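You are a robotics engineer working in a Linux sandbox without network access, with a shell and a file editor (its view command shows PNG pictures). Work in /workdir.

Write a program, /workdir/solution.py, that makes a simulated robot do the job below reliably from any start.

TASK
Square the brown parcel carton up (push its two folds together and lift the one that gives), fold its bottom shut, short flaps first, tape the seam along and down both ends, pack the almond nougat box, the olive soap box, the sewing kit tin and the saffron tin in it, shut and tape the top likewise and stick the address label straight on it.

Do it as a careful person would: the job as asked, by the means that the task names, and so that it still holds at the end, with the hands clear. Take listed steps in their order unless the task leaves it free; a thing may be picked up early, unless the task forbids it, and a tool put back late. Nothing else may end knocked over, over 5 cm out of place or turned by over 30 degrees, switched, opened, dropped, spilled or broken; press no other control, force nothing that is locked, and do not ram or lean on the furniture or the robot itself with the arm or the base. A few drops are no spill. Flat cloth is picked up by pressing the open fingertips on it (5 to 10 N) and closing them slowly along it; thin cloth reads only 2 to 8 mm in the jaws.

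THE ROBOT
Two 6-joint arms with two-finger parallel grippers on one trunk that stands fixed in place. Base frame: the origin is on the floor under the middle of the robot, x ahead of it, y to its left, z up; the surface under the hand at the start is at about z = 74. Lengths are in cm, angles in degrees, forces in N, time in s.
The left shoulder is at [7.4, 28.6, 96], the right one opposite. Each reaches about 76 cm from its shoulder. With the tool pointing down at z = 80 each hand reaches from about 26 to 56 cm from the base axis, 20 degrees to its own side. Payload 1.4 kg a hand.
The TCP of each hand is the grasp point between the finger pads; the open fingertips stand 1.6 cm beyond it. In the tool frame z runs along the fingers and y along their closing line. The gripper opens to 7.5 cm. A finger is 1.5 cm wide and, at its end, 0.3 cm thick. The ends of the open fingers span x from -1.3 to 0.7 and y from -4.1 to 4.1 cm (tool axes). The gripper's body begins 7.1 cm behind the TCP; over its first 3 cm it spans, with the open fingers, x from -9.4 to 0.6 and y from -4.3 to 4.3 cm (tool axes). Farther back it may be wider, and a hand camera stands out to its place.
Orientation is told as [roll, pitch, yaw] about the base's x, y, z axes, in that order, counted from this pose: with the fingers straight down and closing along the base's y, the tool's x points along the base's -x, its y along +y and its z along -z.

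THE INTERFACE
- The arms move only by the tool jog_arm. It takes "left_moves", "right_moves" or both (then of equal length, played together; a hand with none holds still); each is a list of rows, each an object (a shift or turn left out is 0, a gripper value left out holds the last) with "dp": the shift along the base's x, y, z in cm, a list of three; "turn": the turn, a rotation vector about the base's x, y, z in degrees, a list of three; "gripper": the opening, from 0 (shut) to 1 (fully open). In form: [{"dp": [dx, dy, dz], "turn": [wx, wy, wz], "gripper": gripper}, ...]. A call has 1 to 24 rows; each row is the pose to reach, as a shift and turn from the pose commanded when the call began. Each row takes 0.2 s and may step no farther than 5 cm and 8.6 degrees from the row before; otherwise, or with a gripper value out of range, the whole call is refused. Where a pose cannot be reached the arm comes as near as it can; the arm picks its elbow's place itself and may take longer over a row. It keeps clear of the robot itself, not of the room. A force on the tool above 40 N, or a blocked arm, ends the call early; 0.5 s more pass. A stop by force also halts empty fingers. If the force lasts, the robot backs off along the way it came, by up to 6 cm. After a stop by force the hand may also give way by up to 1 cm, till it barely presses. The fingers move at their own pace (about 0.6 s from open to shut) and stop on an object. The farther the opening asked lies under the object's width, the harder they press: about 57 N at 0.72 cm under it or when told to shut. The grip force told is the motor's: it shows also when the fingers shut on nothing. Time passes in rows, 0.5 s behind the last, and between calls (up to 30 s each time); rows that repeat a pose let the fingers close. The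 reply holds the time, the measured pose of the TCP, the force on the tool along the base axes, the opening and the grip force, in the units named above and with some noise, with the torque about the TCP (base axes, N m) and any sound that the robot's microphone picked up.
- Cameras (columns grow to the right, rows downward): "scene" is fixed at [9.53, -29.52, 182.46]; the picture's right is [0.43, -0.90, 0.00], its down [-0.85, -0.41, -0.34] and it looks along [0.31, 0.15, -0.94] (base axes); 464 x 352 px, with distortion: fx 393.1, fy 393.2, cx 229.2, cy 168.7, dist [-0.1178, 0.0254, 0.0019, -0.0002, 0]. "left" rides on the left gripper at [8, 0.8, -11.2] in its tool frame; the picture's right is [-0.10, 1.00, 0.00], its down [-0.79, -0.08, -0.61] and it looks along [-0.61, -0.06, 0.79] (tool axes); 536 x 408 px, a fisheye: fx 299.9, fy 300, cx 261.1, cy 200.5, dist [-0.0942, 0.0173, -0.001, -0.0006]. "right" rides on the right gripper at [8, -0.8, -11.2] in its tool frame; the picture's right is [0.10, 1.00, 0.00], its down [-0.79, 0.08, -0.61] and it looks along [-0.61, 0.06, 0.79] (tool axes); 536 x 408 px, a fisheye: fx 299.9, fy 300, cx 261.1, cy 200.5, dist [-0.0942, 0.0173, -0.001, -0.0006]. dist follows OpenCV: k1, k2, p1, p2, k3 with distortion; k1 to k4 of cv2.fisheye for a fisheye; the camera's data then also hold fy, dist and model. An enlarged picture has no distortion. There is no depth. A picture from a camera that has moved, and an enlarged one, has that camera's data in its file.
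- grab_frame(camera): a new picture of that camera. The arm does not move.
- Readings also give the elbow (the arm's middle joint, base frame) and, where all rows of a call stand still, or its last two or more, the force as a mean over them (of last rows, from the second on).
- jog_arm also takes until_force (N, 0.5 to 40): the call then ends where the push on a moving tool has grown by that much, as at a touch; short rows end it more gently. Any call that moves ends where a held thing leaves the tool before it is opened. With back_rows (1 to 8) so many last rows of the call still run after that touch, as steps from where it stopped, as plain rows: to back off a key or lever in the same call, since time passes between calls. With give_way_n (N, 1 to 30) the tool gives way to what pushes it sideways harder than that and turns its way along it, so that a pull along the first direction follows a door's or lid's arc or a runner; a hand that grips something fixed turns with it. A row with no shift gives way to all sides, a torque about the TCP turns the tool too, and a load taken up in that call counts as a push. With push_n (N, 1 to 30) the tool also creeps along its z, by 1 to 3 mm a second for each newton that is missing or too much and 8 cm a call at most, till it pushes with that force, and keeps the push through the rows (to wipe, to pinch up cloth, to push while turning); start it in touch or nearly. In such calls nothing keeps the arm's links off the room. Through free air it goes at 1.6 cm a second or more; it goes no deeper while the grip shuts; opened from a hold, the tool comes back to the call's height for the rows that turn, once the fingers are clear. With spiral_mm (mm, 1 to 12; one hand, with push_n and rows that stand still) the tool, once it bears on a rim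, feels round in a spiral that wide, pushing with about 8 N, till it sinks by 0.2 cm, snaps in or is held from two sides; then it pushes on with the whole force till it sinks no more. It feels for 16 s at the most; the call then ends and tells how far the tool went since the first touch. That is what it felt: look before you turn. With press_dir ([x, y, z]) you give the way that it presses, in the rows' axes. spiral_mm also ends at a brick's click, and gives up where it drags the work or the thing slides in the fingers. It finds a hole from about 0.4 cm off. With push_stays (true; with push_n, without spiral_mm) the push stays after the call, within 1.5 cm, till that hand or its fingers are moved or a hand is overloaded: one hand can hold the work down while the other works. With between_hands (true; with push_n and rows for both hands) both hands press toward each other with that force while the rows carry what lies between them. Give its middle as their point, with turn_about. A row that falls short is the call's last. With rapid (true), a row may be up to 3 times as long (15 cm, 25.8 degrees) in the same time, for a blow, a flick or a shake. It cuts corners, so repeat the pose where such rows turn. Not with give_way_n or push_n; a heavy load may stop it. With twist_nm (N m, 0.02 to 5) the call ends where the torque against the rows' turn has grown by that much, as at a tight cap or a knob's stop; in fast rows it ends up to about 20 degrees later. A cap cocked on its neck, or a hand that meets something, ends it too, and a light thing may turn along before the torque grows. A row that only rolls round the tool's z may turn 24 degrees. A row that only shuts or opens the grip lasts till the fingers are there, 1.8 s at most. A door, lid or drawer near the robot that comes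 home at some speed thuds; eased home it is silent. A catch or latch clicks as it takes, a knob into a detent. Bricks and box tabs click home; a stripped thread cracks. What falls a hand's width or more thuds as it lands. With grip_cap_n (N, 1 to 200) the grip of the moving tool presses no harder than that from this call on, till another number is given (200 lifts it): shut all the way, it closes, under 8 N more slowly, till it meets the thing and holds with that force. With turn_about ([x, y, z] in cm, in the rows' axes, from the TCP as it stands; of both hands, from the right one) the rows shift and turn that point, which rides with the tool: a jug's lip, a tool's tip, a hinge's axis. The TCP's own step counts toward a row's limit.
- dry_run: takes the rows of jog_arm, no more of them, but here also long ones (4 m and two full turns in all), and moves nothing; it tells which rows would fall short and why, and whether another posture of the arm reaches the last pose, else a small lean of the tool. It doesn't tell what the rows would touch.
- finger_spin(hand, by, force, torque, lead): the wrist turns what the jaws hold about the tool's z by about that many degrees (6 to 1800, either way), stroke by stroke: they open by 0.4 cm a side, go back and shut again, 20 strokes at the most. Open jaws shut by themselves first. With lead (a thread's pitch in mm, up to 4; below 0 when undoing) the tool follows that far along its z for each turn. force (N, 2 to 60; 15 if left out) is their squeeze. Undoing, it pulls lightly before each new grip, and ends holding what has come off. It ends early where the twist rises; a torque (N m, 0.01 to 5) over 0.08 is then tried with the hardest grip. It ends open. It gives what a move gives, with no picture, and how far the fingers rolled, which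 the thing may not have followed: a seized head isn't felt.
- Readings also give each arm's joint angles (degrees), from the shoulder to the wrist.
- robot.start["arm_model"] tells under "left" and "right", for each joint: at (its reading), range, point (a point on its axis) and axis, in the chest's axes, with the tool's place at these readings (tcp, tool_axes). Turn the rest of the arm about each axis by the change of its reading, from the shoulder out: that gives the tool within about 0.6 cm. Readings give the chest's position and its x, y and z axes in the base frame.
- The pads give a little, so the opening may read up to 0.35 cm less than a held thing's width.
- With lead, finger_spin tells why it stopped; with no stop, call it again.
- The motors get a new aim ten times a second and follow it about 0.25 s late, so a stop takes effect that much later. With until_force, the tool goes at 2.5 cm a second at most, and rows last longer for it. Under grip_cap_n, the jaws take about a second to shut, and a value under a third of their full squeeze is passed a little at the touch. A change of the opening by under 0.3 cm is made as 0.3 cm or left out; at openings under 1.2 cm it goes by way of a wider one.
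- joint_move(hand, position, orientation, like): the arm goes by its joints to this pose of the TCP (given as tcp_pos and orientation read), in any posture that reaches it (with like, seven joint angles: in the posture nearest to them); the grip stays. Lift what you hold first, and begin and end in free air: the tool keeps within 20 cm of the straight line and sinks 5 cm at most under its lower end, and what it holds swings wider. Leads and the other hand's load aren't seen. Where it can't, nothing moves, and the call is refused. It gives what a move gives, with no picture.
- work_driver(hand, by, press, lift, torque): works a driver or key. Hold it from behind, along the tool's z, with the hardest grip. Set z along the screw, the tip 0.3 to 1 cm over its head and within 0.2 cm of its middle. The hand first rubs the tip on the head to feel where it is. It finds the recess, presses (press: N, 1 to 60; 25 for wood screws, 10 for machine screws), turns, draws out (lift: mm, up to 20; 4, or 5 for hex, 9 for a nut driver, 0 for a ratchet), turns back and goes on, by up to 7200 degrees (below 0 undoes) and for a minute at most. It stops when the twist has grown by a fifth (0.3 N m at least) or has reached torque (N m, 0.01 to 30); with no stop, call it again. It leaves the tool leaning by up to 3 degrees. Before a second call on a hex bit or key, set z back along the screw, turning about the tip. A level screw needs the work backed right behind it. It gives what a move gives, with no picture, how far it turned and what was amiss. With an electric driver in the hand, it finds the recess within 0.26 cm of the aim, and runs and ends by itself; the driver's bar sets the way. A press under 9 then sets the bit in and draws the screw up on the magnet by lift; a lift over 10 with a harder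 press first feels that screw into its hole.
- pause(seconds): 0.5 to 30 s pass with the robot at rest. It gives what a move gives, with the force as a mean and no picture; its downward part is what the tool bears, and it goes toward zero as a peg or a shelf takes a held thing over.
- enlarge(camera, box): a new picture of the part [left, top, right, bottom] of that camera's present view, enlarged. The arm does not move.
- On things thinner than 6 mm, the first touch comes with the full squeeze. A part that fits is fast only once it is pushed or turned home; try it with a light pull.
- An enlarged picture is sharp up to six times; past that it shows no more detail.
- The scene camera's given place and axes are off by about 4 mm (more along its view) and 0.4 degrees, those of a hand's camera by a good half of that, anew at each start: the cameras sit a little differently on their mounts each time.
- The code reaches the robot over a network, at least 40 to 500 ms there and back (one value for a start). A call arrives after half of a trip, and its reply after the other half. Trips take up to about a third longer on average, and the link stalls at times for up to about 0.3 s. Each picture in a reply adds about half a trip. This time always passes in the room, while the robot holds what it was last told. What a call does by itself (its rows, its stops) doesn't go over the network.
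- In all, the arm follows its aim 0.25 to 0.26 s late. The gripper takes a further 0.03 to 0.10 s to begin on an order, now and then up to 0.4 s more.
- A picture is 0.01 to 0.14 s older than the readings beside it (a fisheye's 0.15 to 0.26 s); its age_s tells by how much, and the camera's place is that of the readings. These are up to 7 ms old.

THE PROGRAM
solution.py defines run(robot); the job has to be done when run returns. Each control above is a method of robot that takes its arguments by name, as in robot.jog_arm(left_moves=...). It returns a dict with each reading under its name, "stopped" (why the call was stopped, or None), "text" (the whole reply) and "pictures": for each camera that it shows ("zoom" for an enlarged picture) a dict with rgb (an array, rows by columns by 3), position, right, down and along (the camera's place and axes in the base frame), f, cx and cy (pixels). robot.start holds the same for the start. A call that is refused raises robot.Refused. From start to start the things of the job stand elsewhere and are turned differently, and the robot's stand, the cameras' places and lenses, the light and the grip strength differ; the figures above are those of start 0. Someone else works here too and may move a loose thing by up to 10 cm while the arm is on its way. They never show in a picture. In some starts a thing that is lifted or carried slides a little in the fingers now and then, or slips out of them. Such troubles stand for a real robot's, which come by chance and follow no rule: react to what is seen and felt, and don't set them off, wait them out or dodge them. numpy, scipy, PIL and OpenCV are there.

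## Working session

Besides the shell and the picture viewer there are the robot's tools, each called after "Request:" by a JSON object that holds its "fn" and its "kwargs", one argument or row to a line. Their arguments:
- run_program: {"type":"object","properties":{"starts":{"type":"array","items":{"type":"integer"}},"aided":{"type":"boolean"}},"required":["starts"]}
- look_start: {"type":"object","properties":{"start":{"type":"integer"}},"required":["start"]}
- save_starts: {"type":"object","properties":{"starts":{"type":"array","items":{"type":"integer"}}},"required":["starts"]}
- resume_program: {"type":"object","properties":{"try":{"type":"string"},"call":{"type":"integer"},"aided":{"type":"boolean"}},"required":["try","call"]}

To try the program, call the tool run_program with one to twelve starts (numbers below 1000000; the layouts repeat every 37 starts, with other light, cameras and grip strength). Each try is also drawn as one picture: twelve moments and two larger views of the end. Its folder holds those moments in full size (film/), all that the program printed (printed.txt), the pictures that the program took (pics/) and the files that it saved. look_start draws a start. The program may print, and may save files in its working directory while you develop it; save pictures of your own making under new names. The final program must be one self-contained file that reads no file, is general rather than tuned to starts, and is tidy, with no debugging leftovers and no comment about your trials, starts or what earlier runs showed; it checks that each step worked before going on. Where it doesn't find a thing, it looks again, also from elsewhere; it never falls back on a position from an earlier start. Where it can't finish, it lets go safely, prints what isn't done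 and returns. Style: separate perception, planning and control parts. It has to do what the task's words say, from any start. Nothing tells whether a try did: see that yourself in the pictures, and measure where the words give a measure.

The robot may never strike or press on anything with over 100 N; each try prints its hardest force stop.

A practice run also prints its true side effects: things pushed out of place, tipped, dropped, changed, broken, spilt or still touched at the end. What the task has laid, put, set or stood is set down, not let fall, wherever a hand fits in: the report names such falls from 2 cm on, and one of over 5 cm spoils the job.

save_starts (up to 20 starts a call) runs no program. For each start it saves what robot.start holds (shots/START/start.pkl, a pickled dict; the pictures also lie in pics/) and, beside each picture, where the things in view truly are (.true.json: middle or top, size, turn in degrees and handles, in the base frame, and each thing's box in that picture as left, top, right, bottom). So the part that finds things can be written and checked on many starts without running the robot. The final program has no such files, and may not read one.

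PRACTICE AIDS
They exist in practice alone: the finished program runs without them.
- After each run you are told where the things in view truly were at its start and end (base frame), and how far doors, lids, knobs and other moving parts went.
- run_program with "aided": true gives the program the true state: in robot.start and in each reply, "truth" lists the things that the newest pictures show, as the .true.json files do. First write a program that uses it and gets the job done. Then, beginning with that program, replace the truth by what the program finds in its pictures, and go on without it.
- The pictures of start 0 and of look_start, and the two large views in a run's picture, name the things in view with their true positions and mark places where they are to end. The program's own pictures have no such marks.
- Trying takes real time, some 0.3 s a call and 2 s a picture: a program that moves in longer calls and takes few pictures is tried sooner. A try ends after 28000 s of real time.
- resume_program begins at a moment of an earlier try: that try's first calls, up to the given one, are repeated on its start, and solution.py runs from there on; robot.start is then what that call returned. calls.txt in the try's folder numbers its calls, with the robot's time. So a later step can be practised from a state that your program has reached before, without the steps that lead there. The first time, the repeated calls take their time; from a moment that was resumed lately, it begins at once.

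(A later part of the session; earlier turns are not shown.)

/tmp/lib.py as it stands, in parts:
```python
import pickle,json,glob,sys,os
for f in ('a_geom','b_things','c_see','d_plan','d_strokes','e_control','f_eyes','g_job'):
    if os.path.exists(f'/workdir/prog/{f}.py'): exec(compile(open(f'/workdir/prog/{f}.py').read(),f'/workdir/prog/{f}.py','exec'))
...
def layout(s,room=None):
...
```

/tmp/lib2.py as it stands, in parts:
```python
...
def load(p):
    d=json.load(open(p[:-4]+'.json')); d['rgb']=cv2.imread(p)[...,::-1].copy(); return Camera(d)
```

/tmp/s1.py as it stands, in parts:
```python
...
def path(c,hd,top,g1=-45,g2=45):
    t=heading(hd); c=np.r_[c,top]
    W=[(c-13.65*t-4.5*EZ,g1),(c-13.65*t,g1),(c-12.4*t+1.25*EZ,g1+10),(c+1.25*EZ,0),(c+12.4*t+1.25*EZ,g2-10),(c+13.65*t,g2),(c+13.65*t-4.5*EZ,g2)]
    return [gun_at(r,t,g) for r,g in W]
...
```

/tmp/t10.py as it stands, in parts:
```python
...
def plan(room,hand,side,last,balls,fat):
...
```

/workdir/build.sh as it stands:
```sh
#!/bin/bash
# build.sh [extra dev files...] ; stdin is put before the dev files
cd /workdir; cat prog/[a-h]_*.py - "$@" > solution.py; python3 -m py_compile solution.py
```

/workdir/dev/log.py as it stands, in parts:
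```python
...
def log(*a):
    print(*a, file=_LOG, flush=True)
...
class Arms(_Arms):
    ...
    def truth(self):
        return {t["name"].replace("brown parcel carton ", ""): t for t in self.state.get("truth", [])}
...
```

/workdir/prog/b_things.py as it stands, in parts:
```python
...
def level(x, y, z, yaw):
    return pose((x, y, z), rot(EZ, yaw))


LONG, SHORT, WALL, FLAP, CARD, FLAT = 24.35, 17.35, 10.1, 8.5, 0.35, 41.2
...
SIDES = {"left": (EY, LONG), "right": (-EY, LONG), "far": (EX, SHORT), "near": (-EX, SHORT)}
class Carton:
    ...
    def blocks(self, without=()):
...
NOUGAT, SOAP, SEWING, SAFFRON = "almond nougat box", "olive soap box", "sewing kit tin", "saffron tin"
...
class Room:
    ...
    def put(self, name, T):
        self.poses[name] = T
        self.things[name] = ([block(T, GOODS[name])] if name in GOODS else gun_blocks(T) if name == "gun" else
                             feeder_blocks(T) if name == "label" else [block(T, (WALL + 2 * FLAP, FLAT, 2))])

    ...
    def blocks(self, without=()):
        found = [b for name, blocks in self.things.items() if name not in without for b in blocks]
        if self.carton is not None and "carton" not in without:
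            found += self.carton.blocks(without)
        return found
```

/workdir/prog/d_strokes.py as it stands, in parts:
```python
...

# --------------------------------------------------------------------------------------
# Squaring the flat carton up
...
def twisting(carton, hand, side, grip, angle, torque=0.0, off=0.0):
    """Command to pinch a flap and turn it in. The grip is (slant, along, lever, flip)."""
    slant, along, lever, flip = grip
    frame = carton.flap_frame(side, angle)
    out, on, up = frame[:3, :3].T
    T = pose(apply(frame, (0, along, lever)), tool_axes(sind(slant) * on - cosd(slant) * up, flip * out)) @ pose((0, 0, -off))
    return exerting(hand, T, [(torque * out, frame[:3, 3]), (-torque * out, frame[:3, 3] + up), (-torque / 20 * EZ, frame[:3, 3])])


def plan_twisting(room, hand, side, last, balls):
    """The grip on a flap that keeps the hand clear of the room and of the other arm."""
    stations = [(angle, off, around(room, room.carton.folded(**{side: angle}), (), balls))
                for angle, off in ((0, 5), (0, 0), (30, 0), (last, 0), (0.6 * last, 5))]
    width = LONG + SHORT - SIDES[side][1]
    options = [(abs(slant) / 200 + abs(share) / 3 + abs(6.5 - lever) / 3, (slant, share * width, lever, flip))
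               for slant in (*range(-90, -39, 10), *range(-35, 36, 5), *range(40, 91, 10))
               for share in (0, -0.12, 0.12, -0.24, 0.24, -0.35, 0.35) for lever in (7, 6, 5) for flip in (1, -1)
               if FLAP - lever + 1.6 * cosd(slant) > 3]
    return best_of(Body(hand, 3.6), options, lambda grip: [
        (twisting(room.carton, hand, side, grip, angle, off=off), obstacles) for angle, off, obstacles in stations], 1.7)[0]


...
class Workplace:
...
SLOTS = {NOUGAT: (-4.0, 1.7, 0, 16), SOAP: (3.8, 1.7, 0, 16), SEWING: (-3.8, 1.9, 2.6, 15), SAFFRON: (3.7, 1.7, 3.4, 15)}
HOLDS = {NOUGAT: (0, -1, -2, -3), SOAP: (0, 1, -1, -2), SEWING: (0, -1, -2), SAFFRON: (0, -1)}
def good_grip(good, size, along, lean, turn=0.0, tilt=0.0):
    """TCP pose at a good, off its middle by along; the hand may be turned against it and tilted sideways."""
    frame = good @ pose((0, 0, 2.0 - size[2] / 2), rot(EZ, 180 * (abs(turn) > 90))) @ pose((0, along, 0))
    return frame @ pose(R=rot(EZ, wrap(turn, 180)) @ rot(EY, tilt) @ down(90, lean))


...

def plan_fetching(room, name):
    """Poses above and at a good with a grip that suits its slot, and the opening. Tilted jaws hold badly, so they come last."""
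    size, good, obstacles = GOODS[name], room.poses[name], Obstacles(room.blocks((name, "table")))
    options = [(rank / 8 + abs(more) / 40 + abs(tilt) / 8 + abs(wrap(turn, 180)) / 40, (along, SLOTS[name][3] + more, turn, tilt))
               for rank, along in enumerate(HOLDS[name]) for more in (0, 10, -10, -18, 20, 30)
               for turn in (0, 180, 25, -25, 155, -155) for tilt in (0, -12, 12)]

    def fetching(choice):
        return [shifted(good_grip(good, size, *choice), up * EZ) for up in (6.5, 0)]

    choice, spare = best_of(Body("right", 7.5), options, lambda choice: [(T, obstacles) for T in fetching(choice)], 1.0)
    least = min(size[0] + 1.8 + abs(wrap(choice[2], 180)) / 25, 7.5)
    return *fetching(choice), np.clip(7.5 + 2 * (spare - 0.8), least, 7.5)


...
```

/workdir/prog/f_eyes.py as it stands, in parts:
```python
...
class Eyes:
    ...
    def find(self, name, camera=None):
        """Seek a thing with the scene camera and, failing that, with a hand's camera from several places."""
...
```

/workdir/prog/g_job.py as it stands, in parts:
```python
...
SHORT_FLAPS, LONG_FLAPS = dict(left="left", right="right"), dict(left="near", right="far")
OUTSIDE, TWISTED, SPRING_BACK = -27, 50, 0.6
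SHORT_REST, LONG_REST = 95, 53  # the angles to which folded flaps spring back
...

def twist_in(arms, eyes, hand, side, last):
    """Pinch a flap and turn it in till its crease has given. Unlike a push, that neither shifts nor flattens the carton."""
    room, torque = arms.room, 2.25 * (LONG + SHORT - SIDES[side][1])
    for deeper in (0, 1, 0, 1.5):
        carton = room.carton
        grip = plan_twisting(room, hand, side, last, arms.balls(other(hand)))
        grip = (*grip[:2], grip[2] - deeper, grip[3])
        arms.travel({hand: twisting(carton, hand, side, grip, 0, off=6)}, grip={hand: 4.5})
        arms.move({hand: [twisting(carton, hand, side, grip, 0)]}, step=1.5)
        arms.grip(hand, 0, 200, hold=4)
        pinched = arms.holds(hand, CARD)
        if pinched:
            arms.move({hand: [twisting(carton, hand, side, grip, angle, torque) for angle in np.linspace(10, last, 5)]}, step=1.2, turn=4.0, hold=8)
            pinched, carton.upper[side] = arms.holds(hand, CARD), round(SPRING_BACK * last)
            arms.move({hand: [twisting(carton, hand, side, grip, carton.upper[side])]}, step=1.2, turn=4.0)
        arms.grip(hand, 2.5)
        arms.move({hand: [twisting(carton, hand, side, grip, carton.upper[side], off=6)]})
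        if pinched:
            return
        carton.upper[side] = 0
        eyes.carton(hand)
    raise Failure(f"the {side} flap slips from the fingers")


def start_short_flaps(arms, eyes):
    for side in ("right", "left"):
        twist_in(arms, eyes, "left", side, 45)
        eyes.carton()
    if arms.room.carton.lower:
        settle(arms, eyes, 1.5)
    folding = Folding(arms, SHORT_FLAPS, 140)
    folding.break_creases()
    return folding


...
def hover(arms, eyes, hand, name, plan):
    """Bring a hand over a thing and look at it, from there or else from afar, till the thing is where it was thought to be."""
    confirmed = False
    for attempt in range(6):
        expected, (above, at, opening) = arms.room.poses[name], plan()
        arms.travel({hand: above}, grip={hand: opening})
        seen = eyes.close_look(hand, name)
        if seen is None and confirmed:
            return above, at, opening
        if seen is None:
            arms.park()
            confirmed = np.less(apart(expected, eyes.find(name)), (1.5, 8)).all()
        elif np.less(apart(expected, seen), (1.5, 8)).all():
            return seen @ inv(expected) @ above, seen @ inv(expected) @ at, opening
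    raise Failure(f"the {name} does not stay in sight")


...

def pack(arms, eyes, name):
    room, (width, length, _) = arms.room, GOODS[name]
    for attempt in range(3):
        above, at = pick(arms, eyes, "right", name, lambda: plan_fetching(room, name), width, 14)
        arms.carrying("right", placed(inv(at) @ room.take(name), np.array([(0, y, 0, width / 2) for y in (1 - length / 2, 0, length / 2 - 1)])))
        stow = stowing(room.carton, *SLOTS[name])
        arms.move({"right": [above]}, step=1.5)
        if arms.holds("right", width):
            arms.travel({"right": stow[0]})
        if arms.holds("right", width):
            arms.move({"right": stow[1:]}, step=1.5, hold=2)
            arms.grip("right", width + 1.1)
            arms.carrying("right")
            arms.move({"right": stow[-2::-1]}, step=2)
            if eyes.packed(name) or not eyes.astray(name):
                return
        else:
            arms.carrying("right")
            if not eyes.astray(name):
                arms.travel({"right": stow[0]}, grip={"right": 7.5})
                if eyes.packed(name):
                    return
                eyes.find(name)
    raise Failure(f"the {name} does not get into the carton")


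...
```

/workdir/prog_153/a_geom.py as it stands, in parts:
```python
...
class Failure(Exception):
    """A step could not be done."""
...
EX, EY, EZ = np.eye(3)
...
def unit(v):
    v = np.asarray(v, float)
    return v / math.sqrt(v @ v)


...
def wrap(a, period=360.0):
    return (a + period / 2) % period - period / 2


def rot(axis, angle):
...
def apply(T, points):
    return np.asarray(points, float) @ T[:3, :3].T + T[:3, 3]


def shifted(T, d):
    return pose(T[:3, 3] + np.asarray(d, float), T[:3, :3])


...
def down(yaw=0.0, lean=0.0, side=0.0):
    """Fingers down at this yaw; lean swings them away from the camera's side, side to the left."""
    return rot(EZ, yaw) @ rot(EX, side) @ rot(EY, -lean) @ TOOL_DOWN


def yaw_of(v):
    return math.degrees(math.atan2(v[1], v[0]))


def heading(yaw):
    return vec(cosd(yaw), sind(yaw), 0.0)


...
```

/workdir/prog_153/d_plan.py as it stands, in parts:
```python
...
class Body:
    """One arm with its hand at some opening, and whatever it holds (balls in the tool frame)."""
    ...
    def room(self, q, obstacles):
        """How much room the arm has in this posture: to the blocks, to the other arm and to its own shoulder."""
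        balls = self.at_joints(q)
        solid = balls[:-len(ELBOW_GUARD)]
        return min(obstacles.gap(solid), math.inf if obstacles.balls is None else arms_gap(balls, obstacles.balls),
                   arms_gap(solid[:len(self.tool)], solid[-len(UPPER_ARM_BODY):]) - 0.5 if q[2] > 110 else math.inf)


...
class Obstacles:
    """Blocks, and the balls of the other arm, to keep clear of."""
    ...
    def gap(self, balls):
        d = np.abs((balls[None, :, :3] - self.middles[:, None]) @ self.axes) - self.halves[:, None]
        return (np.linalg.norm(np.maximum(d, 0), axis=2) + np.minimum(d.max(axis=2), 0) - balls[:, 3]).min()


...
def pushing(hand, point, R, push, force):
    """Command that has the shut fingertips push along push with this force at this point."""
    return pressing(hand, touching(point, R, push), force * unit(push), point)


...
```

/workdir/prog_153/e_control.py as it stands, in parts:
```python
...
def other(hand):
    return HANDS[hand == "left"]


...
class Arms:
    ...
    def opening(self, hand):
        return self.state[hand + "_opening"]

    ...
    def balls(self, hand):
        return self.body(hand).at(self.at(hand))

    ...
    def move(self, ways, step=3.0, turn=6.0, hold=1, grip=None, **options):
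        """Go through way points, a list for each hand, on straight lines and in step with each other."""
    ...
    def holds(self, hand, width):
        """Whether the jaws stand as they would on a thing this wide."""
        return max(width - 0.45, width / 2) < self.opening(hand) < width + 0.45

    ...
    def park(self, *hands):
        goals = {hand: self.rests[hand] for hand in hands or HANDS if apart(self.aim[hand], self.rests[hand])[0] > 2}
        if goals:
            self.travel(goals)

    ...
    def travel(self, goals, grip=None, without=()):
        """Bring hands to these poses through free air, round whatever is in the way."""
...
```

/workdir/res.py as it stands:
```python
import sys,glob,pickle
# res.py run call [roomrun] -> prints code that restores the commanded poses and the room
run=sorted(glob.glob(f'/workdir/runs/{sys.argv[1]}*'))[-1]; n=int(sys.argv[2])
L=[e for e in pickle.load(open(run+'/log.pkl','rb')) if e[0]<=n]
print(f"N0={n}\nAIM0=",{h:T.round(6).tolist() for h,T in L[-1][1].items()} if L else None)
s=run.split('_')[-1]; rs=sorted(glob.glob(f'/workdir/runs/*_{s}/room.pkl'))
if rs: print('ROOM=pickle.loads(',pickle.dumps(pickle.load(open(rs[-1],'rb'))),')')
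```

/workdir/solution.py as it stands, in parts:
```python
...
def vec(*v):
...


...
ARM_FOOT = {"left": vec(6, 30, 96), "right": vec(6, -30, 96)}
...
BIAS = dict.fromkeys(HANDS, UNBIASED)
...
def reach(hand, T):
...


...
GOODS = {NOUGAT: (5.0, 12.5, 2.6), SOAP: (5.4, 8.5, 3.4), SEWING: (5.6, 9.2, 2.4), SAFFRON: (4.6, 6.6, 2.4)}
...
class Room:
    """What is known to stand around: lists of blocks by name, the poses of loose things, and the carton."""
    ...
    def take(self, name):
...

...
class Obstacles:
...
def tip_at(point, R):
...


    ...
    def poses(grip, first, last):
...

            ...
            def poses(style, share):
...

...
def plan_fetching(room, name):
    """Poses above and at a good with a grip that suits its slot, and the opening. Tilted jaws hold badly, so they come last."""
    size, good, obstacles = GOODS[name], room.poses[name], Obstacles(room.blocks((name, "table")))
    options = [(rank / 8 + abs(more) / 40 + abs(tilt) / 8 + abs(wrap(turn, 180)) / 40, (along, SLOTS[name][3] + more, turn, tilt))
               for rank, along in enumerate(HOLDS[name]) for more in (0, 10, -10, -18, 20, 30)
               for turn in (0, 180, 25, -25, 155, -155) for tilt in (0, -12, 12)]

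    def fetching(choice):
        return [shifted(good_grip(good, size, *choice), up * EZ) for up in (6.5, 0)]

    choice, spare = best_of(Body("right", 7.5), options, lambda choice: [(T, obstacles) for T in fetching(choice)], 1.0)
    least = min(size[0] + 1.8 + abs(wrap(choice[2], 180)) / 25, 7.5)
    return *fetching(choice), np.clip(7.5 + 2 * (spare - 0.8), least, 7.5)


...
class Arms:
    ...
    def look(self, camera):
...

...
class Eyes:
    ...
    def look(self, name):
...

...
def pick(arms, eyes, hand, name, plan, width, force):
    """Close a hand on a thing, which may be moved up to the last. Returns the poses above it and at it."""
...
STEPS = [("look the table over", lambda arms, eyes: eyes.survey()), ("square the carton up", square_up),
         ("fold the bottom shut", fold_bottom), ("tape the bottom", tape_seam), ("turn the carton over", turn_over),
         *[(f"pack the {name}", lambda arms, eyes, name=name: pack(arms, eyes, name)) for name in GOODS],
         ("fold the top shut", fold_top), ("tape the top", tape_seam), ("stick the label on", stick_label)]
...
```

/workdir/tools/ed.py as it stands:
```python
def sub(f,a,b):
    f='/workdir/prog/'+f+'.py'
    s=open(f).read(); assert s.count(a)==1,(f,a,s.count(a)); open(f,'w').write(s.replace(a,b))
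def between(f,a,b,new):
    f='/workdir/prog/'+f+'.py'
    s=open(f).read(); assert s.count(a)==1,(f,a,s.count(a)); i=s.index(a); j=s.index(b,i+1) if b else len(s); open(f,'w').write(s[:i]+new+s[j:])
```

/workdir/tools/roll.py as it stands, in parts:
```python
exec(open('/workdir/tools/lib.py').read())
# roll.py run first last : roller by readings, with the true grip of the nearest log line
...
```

```bash
cd /workdir; for r in runs/153_* runs/149_*; do echo -n "$(basename $r): "; grep "carton fold_top" $r/log.txt | head -1 | sed 's/.*dz//' ; done
```

```text
153_start0:  -0.5 {'near': 1, 'left': 0, 'right': -1} {}
153_start10:  -0.5 {'near': 1} {}
153_start13:  -0.5 {'near': 0, 'left': 0, 'right': 0, 'far': 0} {}
153_start20: 153_start24:  -0.5 {'near': 1, 'left': 0, 'right': 0} {}
153_start25:  -0.5 {'near': 0, 'left': 0, 'right': 0} {}
153_start28: 153_start3: 153_start30:  -0.4 {'near': 1, 'left': 0, 'right': 0} {'near': 90}
153_start41:  -0.4 {'near': 1, 'left': 1, 'right': 0} {'near': 90}
153_start7:  -0.4 {'near': 1, 'left': 0, 'right': 0} {'near': 90}
153_start71:  -0.5 {'near': 1, 'left': 1, 'right': -1} {}
149_start14:  -0.5 {'near': 1, 'left': 0} {}
149_start17:  -0.5 {'near': 1, 'left': 0, 'right': 0} {}
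149_start18:  -0.5 {'near': 1, 'left': 1} {}
149_start19:  -0.5 {'near': 0, 'left': 0, 'right': 0} {}
149_start2:  0 {} {}
149_start20:  -0.4 {'near': 0, 'left': 0, 'right': 0, 'far': 1} {'near': 90}
149_start21:  -0.5 {'near': -1, 'left': 0, 'right': 0} {}
149_start28: 149_start3: 149_start5:  -0.4 {'near': 1, 'left': 0, 'right': 0} {'near': 90}
149_start68:  -0.5 {'near': 1, 'left': 0, 'right': -1} {}
149_start7: 
```

```bash
cd /workdir; cat > /tmp/e3.py <<'EOF'
exec(open('/workdir/tools/ed.py').read())
between('g_job','def twist_in','def start_short_flaps','''def twist(arms, hand, side, last, deeper=0.0):
    """Pinch a flap and turn it to this angle. Returns whether the jaws shut on it, and whether they stayed so."""
    carton, torque = arms.room.carton, math.copysign(2.25 * (LONG + SHORT - SIDES[side][1]), last)
    grip = plan_twisting(arms.room, hand, side, last, arms.balls(other(hand)))
    grip = (*grip[:2], grip[2] - deeper, grip[3])
    arms.travel({hand: twisting(carton, hand, side, grip, 0, off=6)}, grip={hand: 4.5})
    arms.move({hand: [twisting(carton, hand, side, grip, 0)]}, step=1.5)
    arms.grip(hand, 0, 200, hold=4)
    pinched = stayed = arms.holds(hand, CARD)
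    if pinched:
        arms.move({hand: [twisting(carton, hand, side, grip, last * k / 5, torque) for k in range(1, 6)]}, step=1.2, turn=4.0, hold=8)
        stayed, carton.upper[side] = arms.holds(hand, CARD), max(round(SPRING_BACK * last), -5)
        arms.move({hand: [twisting(carton, hand, side, grip, carton.upper[side])]}, step=1.2, turn=4.0)
    arms.grip(hand, 2.5)
    arms.move({hand: [twisting(carton, hand, side, grip, carton.upper[side], off=6)]})
    return pinched, stayed


def twist_in(arms, eyes, hand, side, last):
    """Turn a flap in till its crease has given. Unlike a push, that neither shifts nor flattens the carton."""
    for deeper, neighbour in ((0, "far"), (1, "near"), (0, "far"), (1.5, None)):
        pinched, stayed = twist(arms, hand, side, last, deeper)
        if stayed:
            return
        arms.room.carton.upper[side] = 0
        eyes.carton(hand)
        if pinched and neighbour and side in SHORT_FLAPS:  # a long flap that leans inward bars the way
            twist(arms, "right", neighbour, SPREAD)
            eyes.carton()
    raise Failure(f"the {side} flap slips from the fingers")


''')
sub('g_job','OUTSIDE, TWISTED, SPRING_BACK = -27, 50, 0.6','OUTSIDE, SPREAD, TWISTED, SPRING_BACK = -27, -28, 50, 0.6')
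sub('d_strokes','''    """Command to pinch a flap and turn it in. The grip is (slant, along, lever, flip)."""''','''    """Command to pinch a flap and turn it. The grip is (slant, along, lever, flip). Turning it out tips a carton that is not held down."""''')
sub('d_strokes','''(-torque / 20 * EZ, frame[:3, 3])])''','''(min(-torque / 20, torque / 5) * EZ, frame[:3, 3])])''')
sub('d_strokes','''((0, 5), (0, 0), (30, 0), (last, 0), (0.6 * last, 5))''','''((0, 5), (0, 0), (0.6 * last, 0), (last, 0), (0.6 * last, 5))''')
EOF
python3 /tmp/e3.py; tail -22 runs/153_start28/log.txt | cut -c1-200;  python3 tools/tr.py 153_start28 0 999 r 2>&1 | tail -14 | cut -c1-130
```

```text
  [292] close_look tin UNSEEN
  [295] find tin [72.9, -36.3] -1 err [0.2, -0.3, 0.0] -0
  [299] close_look tin [75.2, -37.4] -4 err [2.5, -1.4, 0.0] -3
  SHORT 300 hover/travel right row 1 (row 1: the arm is stretched; short by 1.1 cm and 2.0 degrees)
  SHORT 302 travel/true_up right row 1 (row 1: the arm is stretched; short by 0.5 cm and 1.0 degrees)
  [303] close_look tin [74.9, -37.6] -1 err [2.2, -1.6, 0.0] -0
  STOP 304 pack/pick stopped in row 7 (right hand): the force on the tool changed by as much as was asked; the commanded pose now l
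  [305] close_look tin [75.2, -37.7] -5 err [2.5, -1.7, 0.0] -4
  [309] close_look tin [75.4, -37.5] -4 err [2.7, -1.5, 0.0] -4
  [311] close_look tin UNSEEN
  STOP 312 pack/pick stopped in row 2 (right hand): the force on the tool passed its limit at 40 N (the readings are from after the
  SHORT 316 travel/true_up right row 2 (row 2: the arm is stretched; short by 2.0 cm and 3.0 degrees)
  [317] close_look tin UNSEEN
  [321] find tin [74.4, -35.9] 10 err [0.1, -0.2, 0.0] 0
  [325] close_look tin UNSEEN
  [328] find tin [74.4, -35.9] 10 err [0.1, -0.2, 0.0] 0
  [332] close_look tin [82.0, -41.3] 98 err [7.7, -5.6, 0.0] 88
  SHORT 333 hover/travel right row 1 (row 1: the arm is stretched; short by 1.7 cm and 7.0 degrees)
  SHORT 334 hover/travel right row 11 (row 11: the arm is stretched; short by 0.6 cm and 4.0 degrees)
  SHORT 335 hover/travel right row 3 (row 3: the arm is stretched; short by 1.3 cm and 4.0 degrees)
FAILED 335 Failure('an arm cannot get to where it is needed') travel:1822 < hover:2460 < pick:2475 < pack:2789 < <lambda>:2877 < run:3087
  SHORT 338 let_go/back_off right row 3 (row 3: the arm is stretched; short by 1.7 cm and 2.0 degrees)
[324] t923 true_up | r tip 72.3,-36.8,78.9 cmd 73.2,-36.9,81.3 z(0.5,-0.5,-0.7) F -5,0,-2 o7.38
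[327] t930 travel | r tip 19.0,-50.9,104.3 cmd 18.6,-50.9,104.8 z(0.3,-0.4,-0.9) F 1,-1,2 o7.38
[330] t938 travel | r tip 73.2,-36.7,80.5 cmd 73.2,-36.9,81.3 z(0.5,-0.5,-0.7) F -1,-0,0 o7.38
[331] t939 true_up | r tip 73.8,-36.8,83.2 cmd 73.2,-36.9,81.3 z(0.6,-0.5,-0.7) F -4,-0,1 o7.38
[333] t941 travel | r tip 72.6,-36.8,80.7 cmd 72.6,-36.8,80.7 z(0.5,-0.5,-0.7) F -10,0,-0 o6.39
[334] t944 travel | r tip 72.9,-39.1,77.5 cmd 72.9,-39.1,77.5 z(0.6,-0.1,-0.8) F -22,3,-2 o6.39
[335] t945 travel | r tip 73.5,-39.5,77.2 cmd 73.5,-39.5,77.2 z(0.6,-0.1,-0.8) F -11,2,-2 o6.39
[336] t947 let_go | r tip 74.7,-39.6,79.1 cmd 73.5,-39.5,77.2 z(0.7,-0.1,-0.7) F -2,0,-2 o6.39
[337] t948 let_go | r tip 75.6,-39.8,81.0 cmd 73.5,-39.5,77.2 z(0.7,-0.1,-0.7) F 1,-0,-3 o7.5
[338] t950 back_off | r tip 77.0,-40.0,84.5 cmd 77.0,-40.0,84.5 z(0.8,-0.1,-0.6) F 2,0,-2 o7.5
[339] t952 back_off | r tip 76.5,-40.0,83.9 cmd 77.0,-40.0,84.5 z(0.8,-0.1,-0.6) F -18,2,-1 o7.5
[341] t959 travel | r tip 18.8,-51.3,105.4 cmd 18.6,-50.9,104.8 z(0.3,-0.4,-0.9) F 1,-0,1 o7.5
[342] t960 true_up | r tip 18.6,-50.9,104.9 cmd 18.6,-50.9,104.8 z(0.3,-0.4,-0.9) F 1,-1,1 o7.5
[343] t962 travel | r tip 18.6,-50.8,104.9 cmd 18.6,-50.9,104.8 z(0.3,-0.4,-0.9) F 0,-0,1 o7.5
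```

```bash
cd /workdir; export OMP_NUM_THREADS=1 OPENBLAS_NUM_THREADS=1; echo "" | ./build.sh; cat > /tmp/r1.py <<'EOF'
import sys,pickle; sys.path.insert(0,'/workdir')
exec(open('/workdir/solution.py').read())
np.set_printoptions(suppress=True,precision=1,linewidth=200)
S=pickle.load(open('/workdir/runs/153_start28/snaps.pkl','rb')); s=S[max(S)]
BIAS.update(s['bias'])
for x in range(62,80,2):
    print(x,[round(min(reach('right',tip_at(vec(x,-36,z),down(-6,lean))) for z in (76.4,80)),0) for lean in range(20,81,10)])
room=Room(); room.things=dict(s['room']['things']); room.poses=dict(s['room']['poses'])
print({k:np.round(T[:3,3],1) for k,T in room.poses.items()}, room.things['leaflet'][0][0][:3,3], [(np.round(T[:3,3]),h) for T,h in room.things['clutter']])
EOF
python3 /tmp/r1.py; python3 - <<'EOF'
import glob,json,numpy as np
R=[]
for f in glob.glob('/workdir/shots/*/pics/*scene*.true.json'):
    try: d=json.load(open(f))
    except: continue
    things=d if isinstance(d,list) else d.get('things',d)
    for t in things:
        if isinstance(t,dict) and any(k in t.get('name','') for k in ('nougat','soap','sewing','saffron')) and 'centre' in t:
            R.append(np.hypot(t['centre'][0]-7.4,t['centre'][1]+28.6))
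print(len(R),np.percentile(R,[50,75,90,95,99,100]) if R else None)
EOF
```

```text
62 [14.0, 41.0, 67.0, np.float64(63.0), np.float64(45.0), np.float64(25.0), np.float64(6.0)]
64 [2.0, 29.0, 55.0, np.float64(69.0), np.float64(49.0), np.float64(29.0), np.float64(10.0)]
66 [-10.0, 17.0, 43.0, np.float64(66.0), np.float64(52.0), np.float64(32.0), np.float64(14.0)]
68 [-21.0, 6.0, 32.0, 55.0, np.float64(56.0), np.float64(36.0), np.float64(18.0)]
70 [-33.0, -6.0, 20.0, 43.0, np.float64(60.0), np.float64(40.0), np.float64(22.0)]
72 [-45.0, -18.0, 8.0, 31.0, 51.0, np.float64(44.0), np.float64(26.0)]
74 [-57.0, -30.0, -4.0, 20.0, 39.0, np.float64(48.0), np.float64(31.0)]
76 [-69.0, -42.0, -16.0, 8.0, 27.0, 40.0, np.float64(35.0)]
78 [-80.0, -53.0, -28.0, -4.0, 15.0, 28.0, 34.0]
{'gun': array([53.7, 26.8, 76.9]), 'label': array([57.3, 42. , 81.5]), 'flat': array([46.8, -5.8, 74. ]), 'almond nougat box': array([ 49.1, -41.4,  75.3]), 'olive soap box': array([ 38.6, -30.6,  75.7]), 'sewing kit tin': array([ 56.3, -32. ,  75.2]), 'saffron tin': array([ 64.8, -41.5,  75.2])} [ 80.1 -31.9  84.5] [(array([ 44., -66.,  77.]), array([4.2, 0.9, 2.8])), (array([ 48., -54.,  77.]), array([2.2, 4.5, 2.8])), (array([ 61., -55.,  77.]), array([1.2, 3.8, 2.8]))]
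350 [40.84053211 49.92894744 57.63922276 62.5732665  65.42789925 69.78395231]
```

```bash
cd /workdir; ls runs/153_start28/film | tr '\n' ' '; ls runs/153_start28/pics | grep scene | tr '\n' ' '
```

```text
(no output)
```

View /workdir/runs/153_start28/film.png

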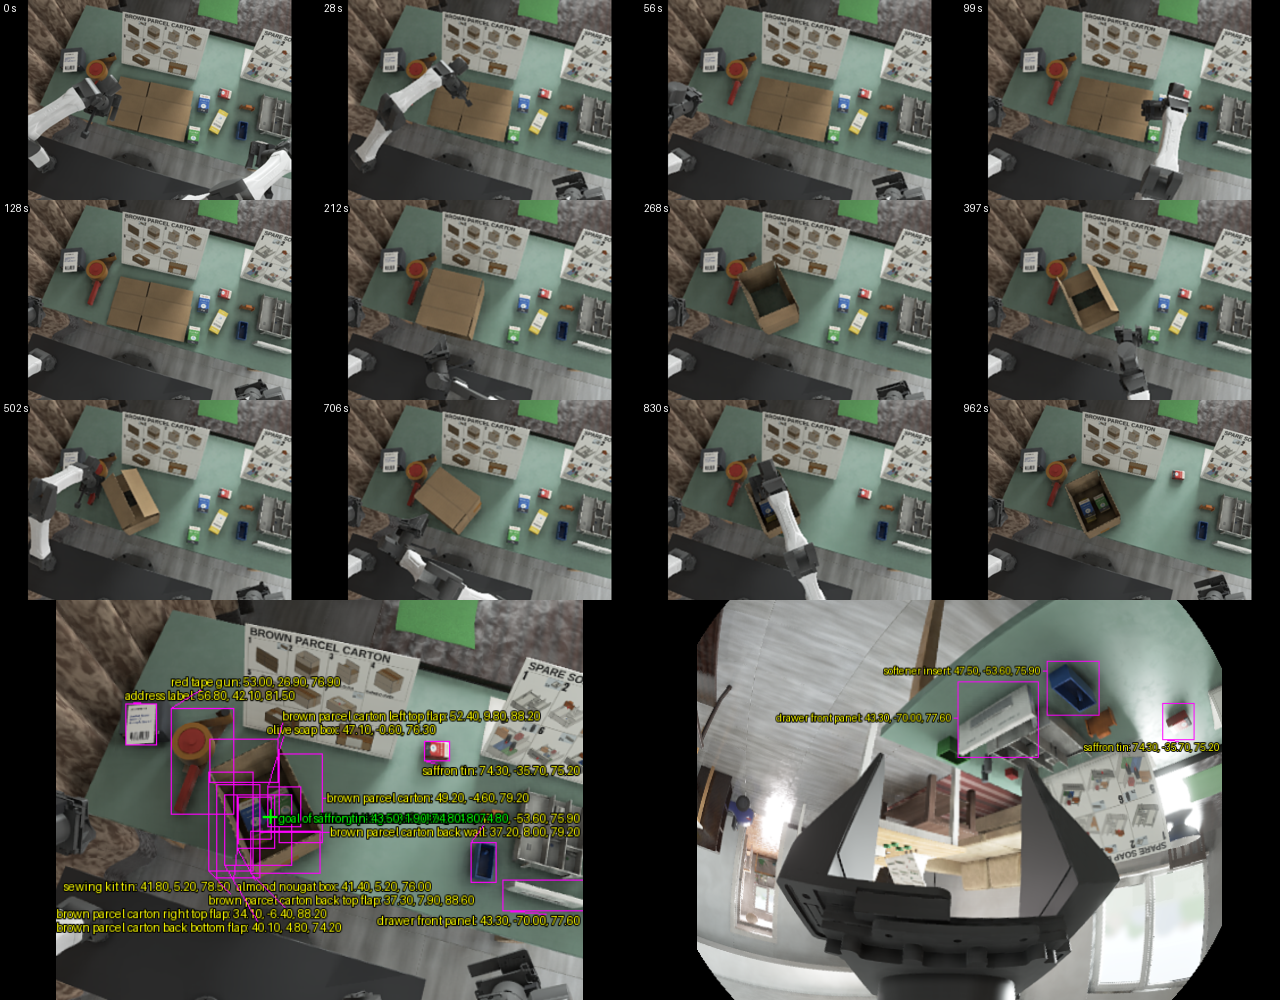

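```bash
cd /workdir; export OMP_NUM_THREADS=1 OPENBLAS_NUM_THREADS=1; cat tools/lib.py | head -60; sed -n '/^def room_of/,/^def /p' tools/dv.py; cat > /tmp/r2.py <<'EOF'
import sys,pickle,glob; sys.path.insert(0,'/workdir')
src=open('/workdir/solution.py').read().replace("    least = min(size[0] + 1.8","    SP.append((spare, choice))\n    least = min(size[0] + 1.8")
SP=[]
exec(src)
np.set_printoptions(suppress=True,precision=1,linewidth=200)
out=[]
for f in sorted(glob.glob('/workdir/runs/1[2-5]*_start*/snaps.pkl')):
    try: S=pickle.load(open(f,'rb'))
    except Exception: continue
    if 1 not in S: continue
    s=S[1]; st=int(f.split('start')[1].split('/')[0])%37
    if st in [o[0] for o in out]: continue
    BIAS.update(s['bias'])
    room=Room(); room.things=dict(s['room']['things']); room.poses=dict(s['room']['poses']); room.take('flat')
    for name in GOODS:
        a,at,o=plan_fetching(room,name); T=room.take(name)
        out.append((st,name,round(SP[-1][0],1),round(min(reach('right',at),reach('right',a)),1),round(float(np.hypot(*(T[:2,3]-ARM_FOOT['right'][:2]))),1),SP[-1][1]))
print(len({o[0] for o in out}))
for o in sorted(out,key=lambda o:o[2])[:8]: print(o)
print()
for o in sorted(out,key=lambda o:-o[4])[:8]: print(o)
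EOF
python3 /tmp/r2.py
```

```text
import pickle,json,glob,sys,os
for f in ('a_geom','b_things','c_see','d_plan','d_strokes','e_control','f_eyes','g_job'):
    if os.path.exists(f'/workdir/prog/{f}.py'): exec(compile(open(f'/workdir/prog/{f}.py').read(),f'/workdir/prog/{f}.py','exec'))
np.set_printoptions(suppress=True, linewidth=200, precision=2)
def truth1(s,pat='*'):
    T={}
    for f in sorted(glob.glob(f'/workdir/shots/{s}/pics/{pat}.true.json')):
        d=json.load(open(f)); d=d if isinstance(d,list) else d.get('things',d)
        T.update({t['name'].replace('brown parcel carton ',''):t for t in d})
    return T
def truth(s):
    T={}
    if s%37==3: T['red tape gun']=dict(centre=[55.,32.5,76.9],yaw=0.)
    for k in range(s%37,200,37): T.update(truth1(k))
    T.update(truth1(s))
    return T
def start_of(s): return pickle.load(open(f'/workdir/shots/{s}/start.pkl','rb'))
def scene_of(s): return Camera(start_of(s)['pictures']['scene'])
BOUNDS={22:(17,47,57,14),10:(21,58,64.7,17),15:(19,48,60,14),35:(30,63,75,27)}
def bounds(s): return BOUNDS.get(s%37) or pickle.load(open(f'/workdir/prog/bounds/b{s%37}.pkl','rb'))
def layout(s,room=None):
    T=truth(s); room=room or Room(); room.near_edge,left,foot,end=bounds(s)
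    g=T['red tape gun']; l=T['address label']; c=T['inside']; yaw=c['yaw']+90
    room.put('flat',level(*(np.r_[c['top'][:2],74]+4.5*heading(yaw)-8.5*heading(yaw+90)),yaw))
    room.put('gun',level(*g['centre'],g['yaw'])); room.put('label',level(*l['centre'],l['yaw']+90))
    room.things.update(wall=[span((-40,left+.5,60),(120,90,170))],leaflet=leaflet_blocks(foot,end))
    room.things['rest']=[block(level(*t['centre'],t['yaw']),t['size']) for k,t in T.items() if 'size' in t and 'centre' in t and t['centre'][1]<-20 and k not in GOODS and 'leaflet' not in k and t['centre'][2]<85]
    for k in GOODS: room.put(k,level(*T[k]['centre'],T[k]['yaw']))
    return room
def why(body,q,room,without=(),balls=None):
    lim=np.minimum(q-JOINT_LOW,JOINT_HIGH-q); B=body.at_joints(q); T=arm_frames(body.hand,q)[-1]; out=[]
    items=[(k,b) for k,bs in room.things.items() if k not in without for b in bs]+([(f'c{i}',b) for i,b in enumerate(room.carton.blocks(without))] if room.carton is not None and 'carton' not in without else [])
    g,k,b=min(((Obstacles([b]).gap(B),k,b) for k,b in items),key=lambda e:e[0]); o=Obstacles([b]); i=np.argmin([o.gap(B[i:i+1]) for i in range(len(B))])
    return f'{g:.1f} {k}{np.round(apply(inv(T),B[i,:3])).astype(int).tolist()}'.replace(', ',',')
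def room_of(s):
    r=Room(); r.things,r.poses,r.near_edge=dict(s['things']),dict(s['poses']),s['near_edge']; r.gun_home=s.get('gun_home')
    r.carton=None if s['carton'] is None else Carton(*s['carton']); return r
src=open('/workdir/dev/log.py').read()
exec(src[src.index('def true_carton'):src.index('def rollrep')])
def scatter(d,title,xr=(-1.2,2),yr=(-1.6,1.2),S=360):Traceback (most recent call last):
  File "/tmp/r2.py", line 13, in <module>
    BIAS.update(s['bias'])
                ~^^^^^^^^
KeyError: 'bias'
```

```bash
cd /workdir; export OMP_NUM_THREADS=1 OPENBLAS_NUM_THREADS=1; cat > /tmp/r2.py <<'EOF'
exec(open('/workdir/tools/lib.py').read())
SP=[]; _b=best_of
def best_of(*a,**k):
    r=_b(*a,**k); SP.append(r); return r
out=[]
for st in range(37):
    try: room=layout(st)
    except Exception as e: print(st,'no',repr(e)[:40]); continue
    room.take('flat')
    for name in GOODS:
        a,at,o=plan_fetching(room,name); T=room.take(name)
        out.append((st,name,round(float(SP[-1][1]),1),round(float(min(reach('right',at),reach('right',a))),1),round(float(np.hypot(*(T[:2,3]-ARM_FOOT['right'][:2]))),1),SP[-1][0]))
for o in sorted(out,key=lambda o:o[2])[:8]: print(o)
print()
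for o in sorted(out,key=lambda o:-o[4])[:8]: print(o)
EOF
python3 /tmp/r2.py
```

```text
(19, 'sewing kit tin', -1.3, 22.6, 50.3, (-2, 15, 0, 0))
(28, 'saffron tin', -0.5, 5.3, 59.7, (0, 45, 25, 0))
(32, 'saffron tin', -0.5, -0.0, 54.5, (0, 35, 0, 0))
(4, 'saffron tin', 0.1, 9.3, 48.1, (0, 15, 180, 0))
(12, 'sewing kit tin', 0.1, 21.0, 57.2, (-2, 25, 0, 0))
(5, 'saffron tin', 0.2, 0.7, 60.7, (0, 45, 25, 0))
(22, 'almond nougat box', 0.2, 43.4, 26.2, (0, -2, 25, 0))
(34, 'almond nougat box', 0.4, 34.3, 30.0, (0, 16, 180, 0))

(17, 'sewing kit tin', 2.2, 8.7, 66.3, (-1, 45, 180, 0))
(3, 'saffron tin', 0.8, 16.9, 64.4, (-1, 45, 155, 0))
(21, 'sewing kit tin', 0.9, 23.2, 64.3, (-2, 45, 180, 0))
(17, 'saffron tin', 3.7, 14.9, 63.8, (0, 45, 25, 12))
(8, 'sewing kit tin', 3.4, 20.7, 63.6, (0, 45, 180, 0))
(30, 'sewing kit tin', 1.5, 20.4, 63.6, (0, 45, 180, 0))
(5, 'saffron tin', 0.2, 0.7, 60.7, (0, 45, 25, 0))
(31, 'saffron tin', 4.1, 16.6, 60.4, (0, 45, 0, 0))
```

```bash
cd /workdir; export OMP_NUM_THREADS=1 OPENBLAS_NUM_THREADS=1; cat > /tmp/e4.py <<'EOF'
exec(open('/workdir/tools/ed.py').read())
between('d_strokes','def plan_fetching','# ------','''def fetching(room, name, grip):
    return [shifted(good_grip(room.poses[name], GOODS[name], *grip), up * EZ) for up in (6.5, 0)]


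def best_good_grip(room, name):
    """The grip on a good that suits its slot, and the room that it leaves. Tilted jaws hold badly, so they come last."""
    obstacles = Obstacles(room.blocks((name, "table")))
    options = [(rank / 8 + abs(more) / 40 + abs(tilt) / 8 + abs(wrap(turn, 180)) / 40, (along, SLOTS[name][3] + more, turn, tilt))
               for rank, along in enumerate(HOLDS[name]) for more in (0, 10, -10, -18, 20, 30)
               for turn in (0, 180, 25, -25, 155, -155) for tilt in (0, -12, 12)]
    return best_of(Body("right", 7.5), options, lambda grip: [(T, obstacles) for T in fetching(room, name, grip)], 1.0)


def plan_fetching(room, name):
    """Poses above and at a good, and the opening."""
    grip, spare = best_good_grip(room, name)
    least = min(GOODS[name][0] + 1.8 + abs(wrap(grip[2], 180)) / 25, 7.5)
    return *fetching(room, name, grip), np.clip(7.5 + 2 * (spare - 0.8), least, 7.5)


def plan_drawing(room, name):
    """None if the hand can grip a good where it stands; else commands that draw it nearer with the shut fingertips on its top."""
    top = apply(room.poses[name], (0, 0, GOODS[name][2] / 2))
    away = (top - ARM_FOOT["right"]) * (1, 1, 0)
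    if np.linalg.norm(away) < 54 or best_good_grip(room, name)[1] > -0.8:
        return None
    obstacles = Obstacles(room.blocks((name, "table", "leaflet")))
    way = max((-11 * heading(yaw_of(away) + turn) for turn in (0, -20, 20, -40, 40)),
              key=lambda way: min(obstacles.gap(np.array([(*top + share * way, 4) for share in (0.5, 1)])), 2))

    def drawing(R):
        return [pushing("right", top + share * way + up * EZ, R, -EZ, force)
                for share, up, force in ((1, 8, 0), (0, 3, 0), (0, 0, 0), (0, 0, 8), (1, 0, 8), (1, 0, 0), (1, 5, 0))]

    options = [(lean / 40 + abs(turn) / 120, rot(np.cross(unit(away), EZ), lean) @ down(yaw_of(away) + turn))
               for lean in range(20, 71, 10) for turn in (0, -45, 45, -90, 90)]
    obstacles = Obstacles(room.blocks((name, "leaflet")))
    return drawing(best_of(Body("right", tips=False), options, lambda R: [(T, obstacles) for T in drawing(R)[:3] + drawing(R)[5:]])[0])


''')
sub('g_job','''        expected, (above, at, opening) = arms.room.poses[name], plan()
''','''        (above, at, opening), expected = plan(), arms.room.poses[name]
''')
sub('g_job','''def pack(arms, eyes, name):''','''def draw_near(arms, eyes, name):
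    """Draw a good to where the hand can grip it, if it stands too far off. Returns the plan for gripping it."""
    for attempt in range(3):
        way = plan_drawing(arms.room, name)
        if way is None:
            break
        arms.travel({"right": way[0]}, grip={"right": 0})
        arms.move({"right": way[1:]}, step=1.2)
        arms.park()
        eyes.find(name)
    return plan_fetching(arms.room, name)


def pack(arms, eyes, name):''')
sub('g_job','lambda: plan_fetching(room, name), width, 14)','lambda: draw_near(arms, eyes, name), width, 14)')
EOF
python3 /tmp/e4.py; cat > /tmp/r3.py <<'EOF'
exec(open('/workdir/tools/lib.py').read())
import time
SP=[]; _b=best_of
def best_of(*a,**k):
    r=_b(*a,**k); SP.append(r); return r
room=layout(28); room.take('flat')
for k in (NOUGAT,SOAP,SEWING): room.take(k)
for x,y,yaw in ((72.7,-36,-1),(75,-36,-1),(70,-45,40),(68,-30,0),(66,-41,0),(60,-60,40)):
    room.put(SAFFRON,level(x,y,75.2,yaw)); t=time.time(); w=plan_drawing(room,SAFFRON)
    print(x,y,yaw,round(time.time()-t,1),None if w is None else (round(SP[-1][1],1),w[2][:3,2],w[2][:3,0],[round(float(reach('right',T))) for T in w],w[2][:3,3],w[3][:3,3],w[4][:3,3]))
EOF
python3 /tmp/r3.py; python3 tools/sm.py 153 2>&1 | grep -A3 "start28" | cut -c1-250 | head
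```

```text
72.7 -36 -1 0.2 (np.float64(3.4), array([ 0.76, -0.07, -0.64]), array([-0.64,  0.06, -0.77]), [70, 17, 18, 20, 65, 67, 68], array([ 71.93, -35.93,  77.96]), array([ 66.65, -35.46,  70.76]), array([ 55.86, -34.49,  72.4 ]))
75 -36 -1 0.3 (2.1, array([ 0.76, -0.07, -0.64]), array([-0.39,  0.74, -0.54]), [70, 8, 9, 10, 64, 67, 73], array([ 74.17, -36.26,  77.93]), array([ 68.89, -35.91,  70.09]), array([ 58.05, -34.91,  71.83]))
70 -45 40 0.2 (np.float64(3.4), array([ 0.75, -0.17, -0.64]), array([-0.63,  0.15, -0.77]), [66, 25, 25, 28, 61, 63, 64], array([ 69.24, -44.82,  77.96]), array([ 64.08, -43.61,  70.96]), array([ 53.58, -41.15,  72.56]))
68 -30 0 0.2 (np.float64(4.7), array([ 0.64,  0.  , -0.77]), array([-0.77,  0.  , -0.64]), [68, 23, 24, 27, 62, 63, 66], array([ 67.51, -30.  ,  78.08]), array([ 62.86, -30.  ,  72.44]), array([ 52.04, -30.  ,  73.89]))
66 -41 0 0.2 (np.float64(4.7), array([ 0.63, -0.12, -0.77]), array([-0.75,  0.14, -0.64]), [65, 29, 30, 33, 59, 60, 63], array([ 65.52, -40.91,  78.08]), array([ 60.95, -40.07,  72.58]), array([ 50.33, -38.13,  74.01]))
60 -60 40 0.0 None
#### 153_start28
  3 [213] seam_covered close=False True
  8 [280] close_look tin UNSEEN
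  8 SHORT 288 travel/true_up right row 2 (row 2: the arm is stretched; short by 1.8 cm and 2.0 degrees)
```

```bash
cd /workdir; export OMP_NUM_THREADS=1 OPENBLAS_NUM_THREADS=1; cat tools/res.py tools/keep.sh; grep "==" runs/153_start28/log.txt | head -4;  grep "==" runs/149_start28/log.txt | head -5; head -3 runs/150_start28/calls.txt; grep -n "RESUME\|_step\|def _" runs/152_start28/solution.py | cut -c1-200; ls /workdir; ls /workdir/tries 2>/dev/null | tail -3
```

```text
import sys,glob,pickle,zlib,base64
# res.py run_start step -> code that resumes there
run=sorted(glob.glob(f'/workdir/runs/{sys.argv[1]}'+('' if 'start' in sys.argv[1] else '*')))[-1]; S=pickle.load(open(run+'/snaps.pkl','rb'))[int(sys.argv[2])]
print('import pickle,zlib,base64\nRESUME=pickle.loads(zlib.decompress(base64.b64decode(%r)))'%base64.b64encode(zlib.compress(pickle.dumps(S))))
print(run.split('/')[-1],'call',S['n'],file=sys.stderr)
#!/bin/bash
# keep.sh run : copy pictures and records to data/
cd /workdir; for d in runs/$1_start*; do n=data/$(basename $d); mkdir -p $n; cp -r $d/pics $d/views.pkl $d/calls.txt $n/; done
== 0 look the table over [1] t0
== 1 square the carton up [59] t116
== 2 fold the bottom shut [76] t199
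== 3 tape the bottom [157] t491
== 0 look the table over [1] t0
== 1 square the carton up [59] t115
== 2 fold the bottom shut [76] t198
== 3 tape the bottom [157] t494
1 0.2 s grab_frame
2 4.7 s jog_arm
3 4.9 s enlarge
252:    def __init__(self, place, upper=0.0, lower=0.0, skew=0.0):
329:    def __init__(self):
359:    def __init__(self, data):
450:    def __init__(self, camera, frame, half, cell):
942:    def __init__(self, hand, opening=0.0, held=None, tips=True):
976:    def __init__(self, blocks, balls=None):
1532:    def __init__(self, room, lower):
1700:    def __init__(self, robot, room):
1868:    def __init__(self, arms):
2322:    def __init__(self, arms, sides, last):
2598:    def __init__(self, arms, eyes, grip):
2913:RESUME=pickle.loads(zlib.decompress(base64.b64decode(b'eJy9mHtUE1cexwNJeNgVlVdhrZUWBGR70CN1BSvcYbHyCFIFH0VBmIQJk5JMaDKpQss2uoKiUw/IoNJ6Wo5WrEqFKgdLFzo59PRYLbLH2uMurVXLUbf4KKB1kcXFncedICkJqbB7/5ib
2914:def _step(arms, eyes): lay_upturned(arms, eyes, (44, 29, -52), (49, 29, -10)); eyes.carton(); tape_seam(arms, eyes)
2915:STEPS[3] = ("test", _step)
2937:    def __init__(self, robot, room):
3088:    R = globals().get('RESUME')
__pycache__
build.sh
data
dev
mk.sh
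mont.py
pics
prog
prog_149
prog_153
res.py
runs
shots
solution.py
src
start0
tools
v
```

```bash
cd /workdir; export OMP_NUM_THREADS=1 OPENBLAS_NUM_THREADS=1; grep -n -A22 "^def lay_upturned" runs/152_start28/solution.py | cut -c1-200; head -3 runs/152_start28/log.txt | cut -c1-200; grep -n "" runs/149_start28/calls.txt | sed -n '57,60p;155,166p'
cat > /tmp/t_draw.py <<'EOF'
def _step(arms, eyes):
    room = arms.room; name = SAFFRON
    top = apply(room.poses[name], (0, 0, 1.2)); R = rot(np.cross(heading(-8), EZ), 50) @ down(-8); way = vec(73, -36, top[2]) - top
    w = [pushing("right", top + share * way + up * EZ, R, -EZ, force) for share, up, force in ((0, 8, 0), (0, 3, 0), (0, 0, 0), (0, 0, 8), (1, 0, 8), (1, 0, 0), (1, 5, 0), (0, 8, 0))]
    arms.travel({"right": w[0]}, grip={"right": 0}); arms.move({"right": w[1:]}, step=1.2); arms.park(); eyes.find(name)
    above, at = pick(arms, eyes, "right", name, lambda: draw_near(arms, eyes, name), 4.6, 14)
    arms.move({"right": [above]}, step=1.5); log('opening', arms.opening('right')); arms.look('scene'); log(arms.truth().get(name))
    arms.move({"right": [at]}, step=1.5); arms.grip("right", 7); arms.move({"right": [above]}, step=1.5); arms.park(); eyes.find(name)
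STEPS[1] = ("test", _step)
LAST=1
EOF
(python3 tools/res.py 153_start28 1; cat /tmp/t_draw.py) | ./build.sh dev/log.py
```

```text
2898:def lay_upturned(arms, eyes, first, second):
2899-    room = arms.room; room.take("gun") if "gun" in room.things else None
2900-    arms.carrying("left", weight=(GUN_WEIGHT, np.zeros(3)))
2901-    arms.grip("left", 0, 200, hold=3); assert arms.holds("left", HANDLE_WIDTH)
2902-    grip = eyes.gun_grip(UPRIGHT_GRIP, 5)
2903-    arms.carrying("left", placed(inv(grip), GUN_BODY), (GUN_WEIGHT, apply(inv(grip), GUN_MIDDLE)))
2904-    at = level(*first[:2], 76.9, first[2]) @ UPTURNED @ grip
2905-    arms.travel({"left": shifted(at, 7 * EZ)})
2906-    arms.move({"left": [arms.bearing("left", shifted(at, EZ)), at]}, step=1.0, hold=2)
2907-    arms.grip("left", 5.5); arms.move({"left": [shifted(at, 7 * EZ)]})
2908-    seek_gun(arms, eyes)
2909-    if second:
2910-        turn_gun(arms, eyes, level(*second[:2], 76.9, second[2]) @ UPTURNED); seek_gun(arms, eyes)
2911-    log("---- test state reached")
2912-import pickle,zlib,base64
2913-RESUME=pickle.loads(zlib.decompress(base64.b64decode(b'eJy9mHtUE1cexwNJeNgVlVdhrZUWBGR70CN1BSvcYbHyCFIFH0VBmIQJk5JMaDKpQss2uoKiUw/IoNJ6Wo5WrEqFKgdLFzo59PRYLbLH2uMurVXLUbf4KKB1kcXFncedICkJqbB7/5ib
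2914-def _step(arms, eyes): lay_upturned(arms, eyes, (44, 29, -52), (49, 29, -10)); eyes.carton(); tape_seam(arms, eyes)
2915-STEPS[3] = ("test", _step)
2916-LAST=3
2917-
2918-
2919-# ---- development only: logging, truth, resuming ----
2920-import pickle, traceback, time as _time
== 3 test [165] t520
  [167] gun_grip [-10.2, -1.3, 0.2] -16.0 true [-10.7, -1.3, 0.4] -18.6 roller err [1.1, 0.4, 0.8]
  [177] find gun [45.2, 28.9] -51 err [0.9, 0.1, 0.2] 1
57:57 127.8 s enlarge
58:58 128.4 s enlarge
59:59 128.9 s enlarge
60:60 136.3 s jog_arm
155:155 492.3 s jog_arm
156:156 493.8 s jog_arm
157:157 494.1 s enlarge
158:158 499.1 s jog_arm
159:159 499.4 s grab_frame
160:160 503.9 s jog_arm
161:161 504.1 s grab_frame
162:162 508.6 s jog_arm
163:163 513.1 s jog_arm
164:164 516.4 s jog_arm
165:165 520.8 s jog_arm
166:166 522.3 s jog_arm153_start28 call 59
```

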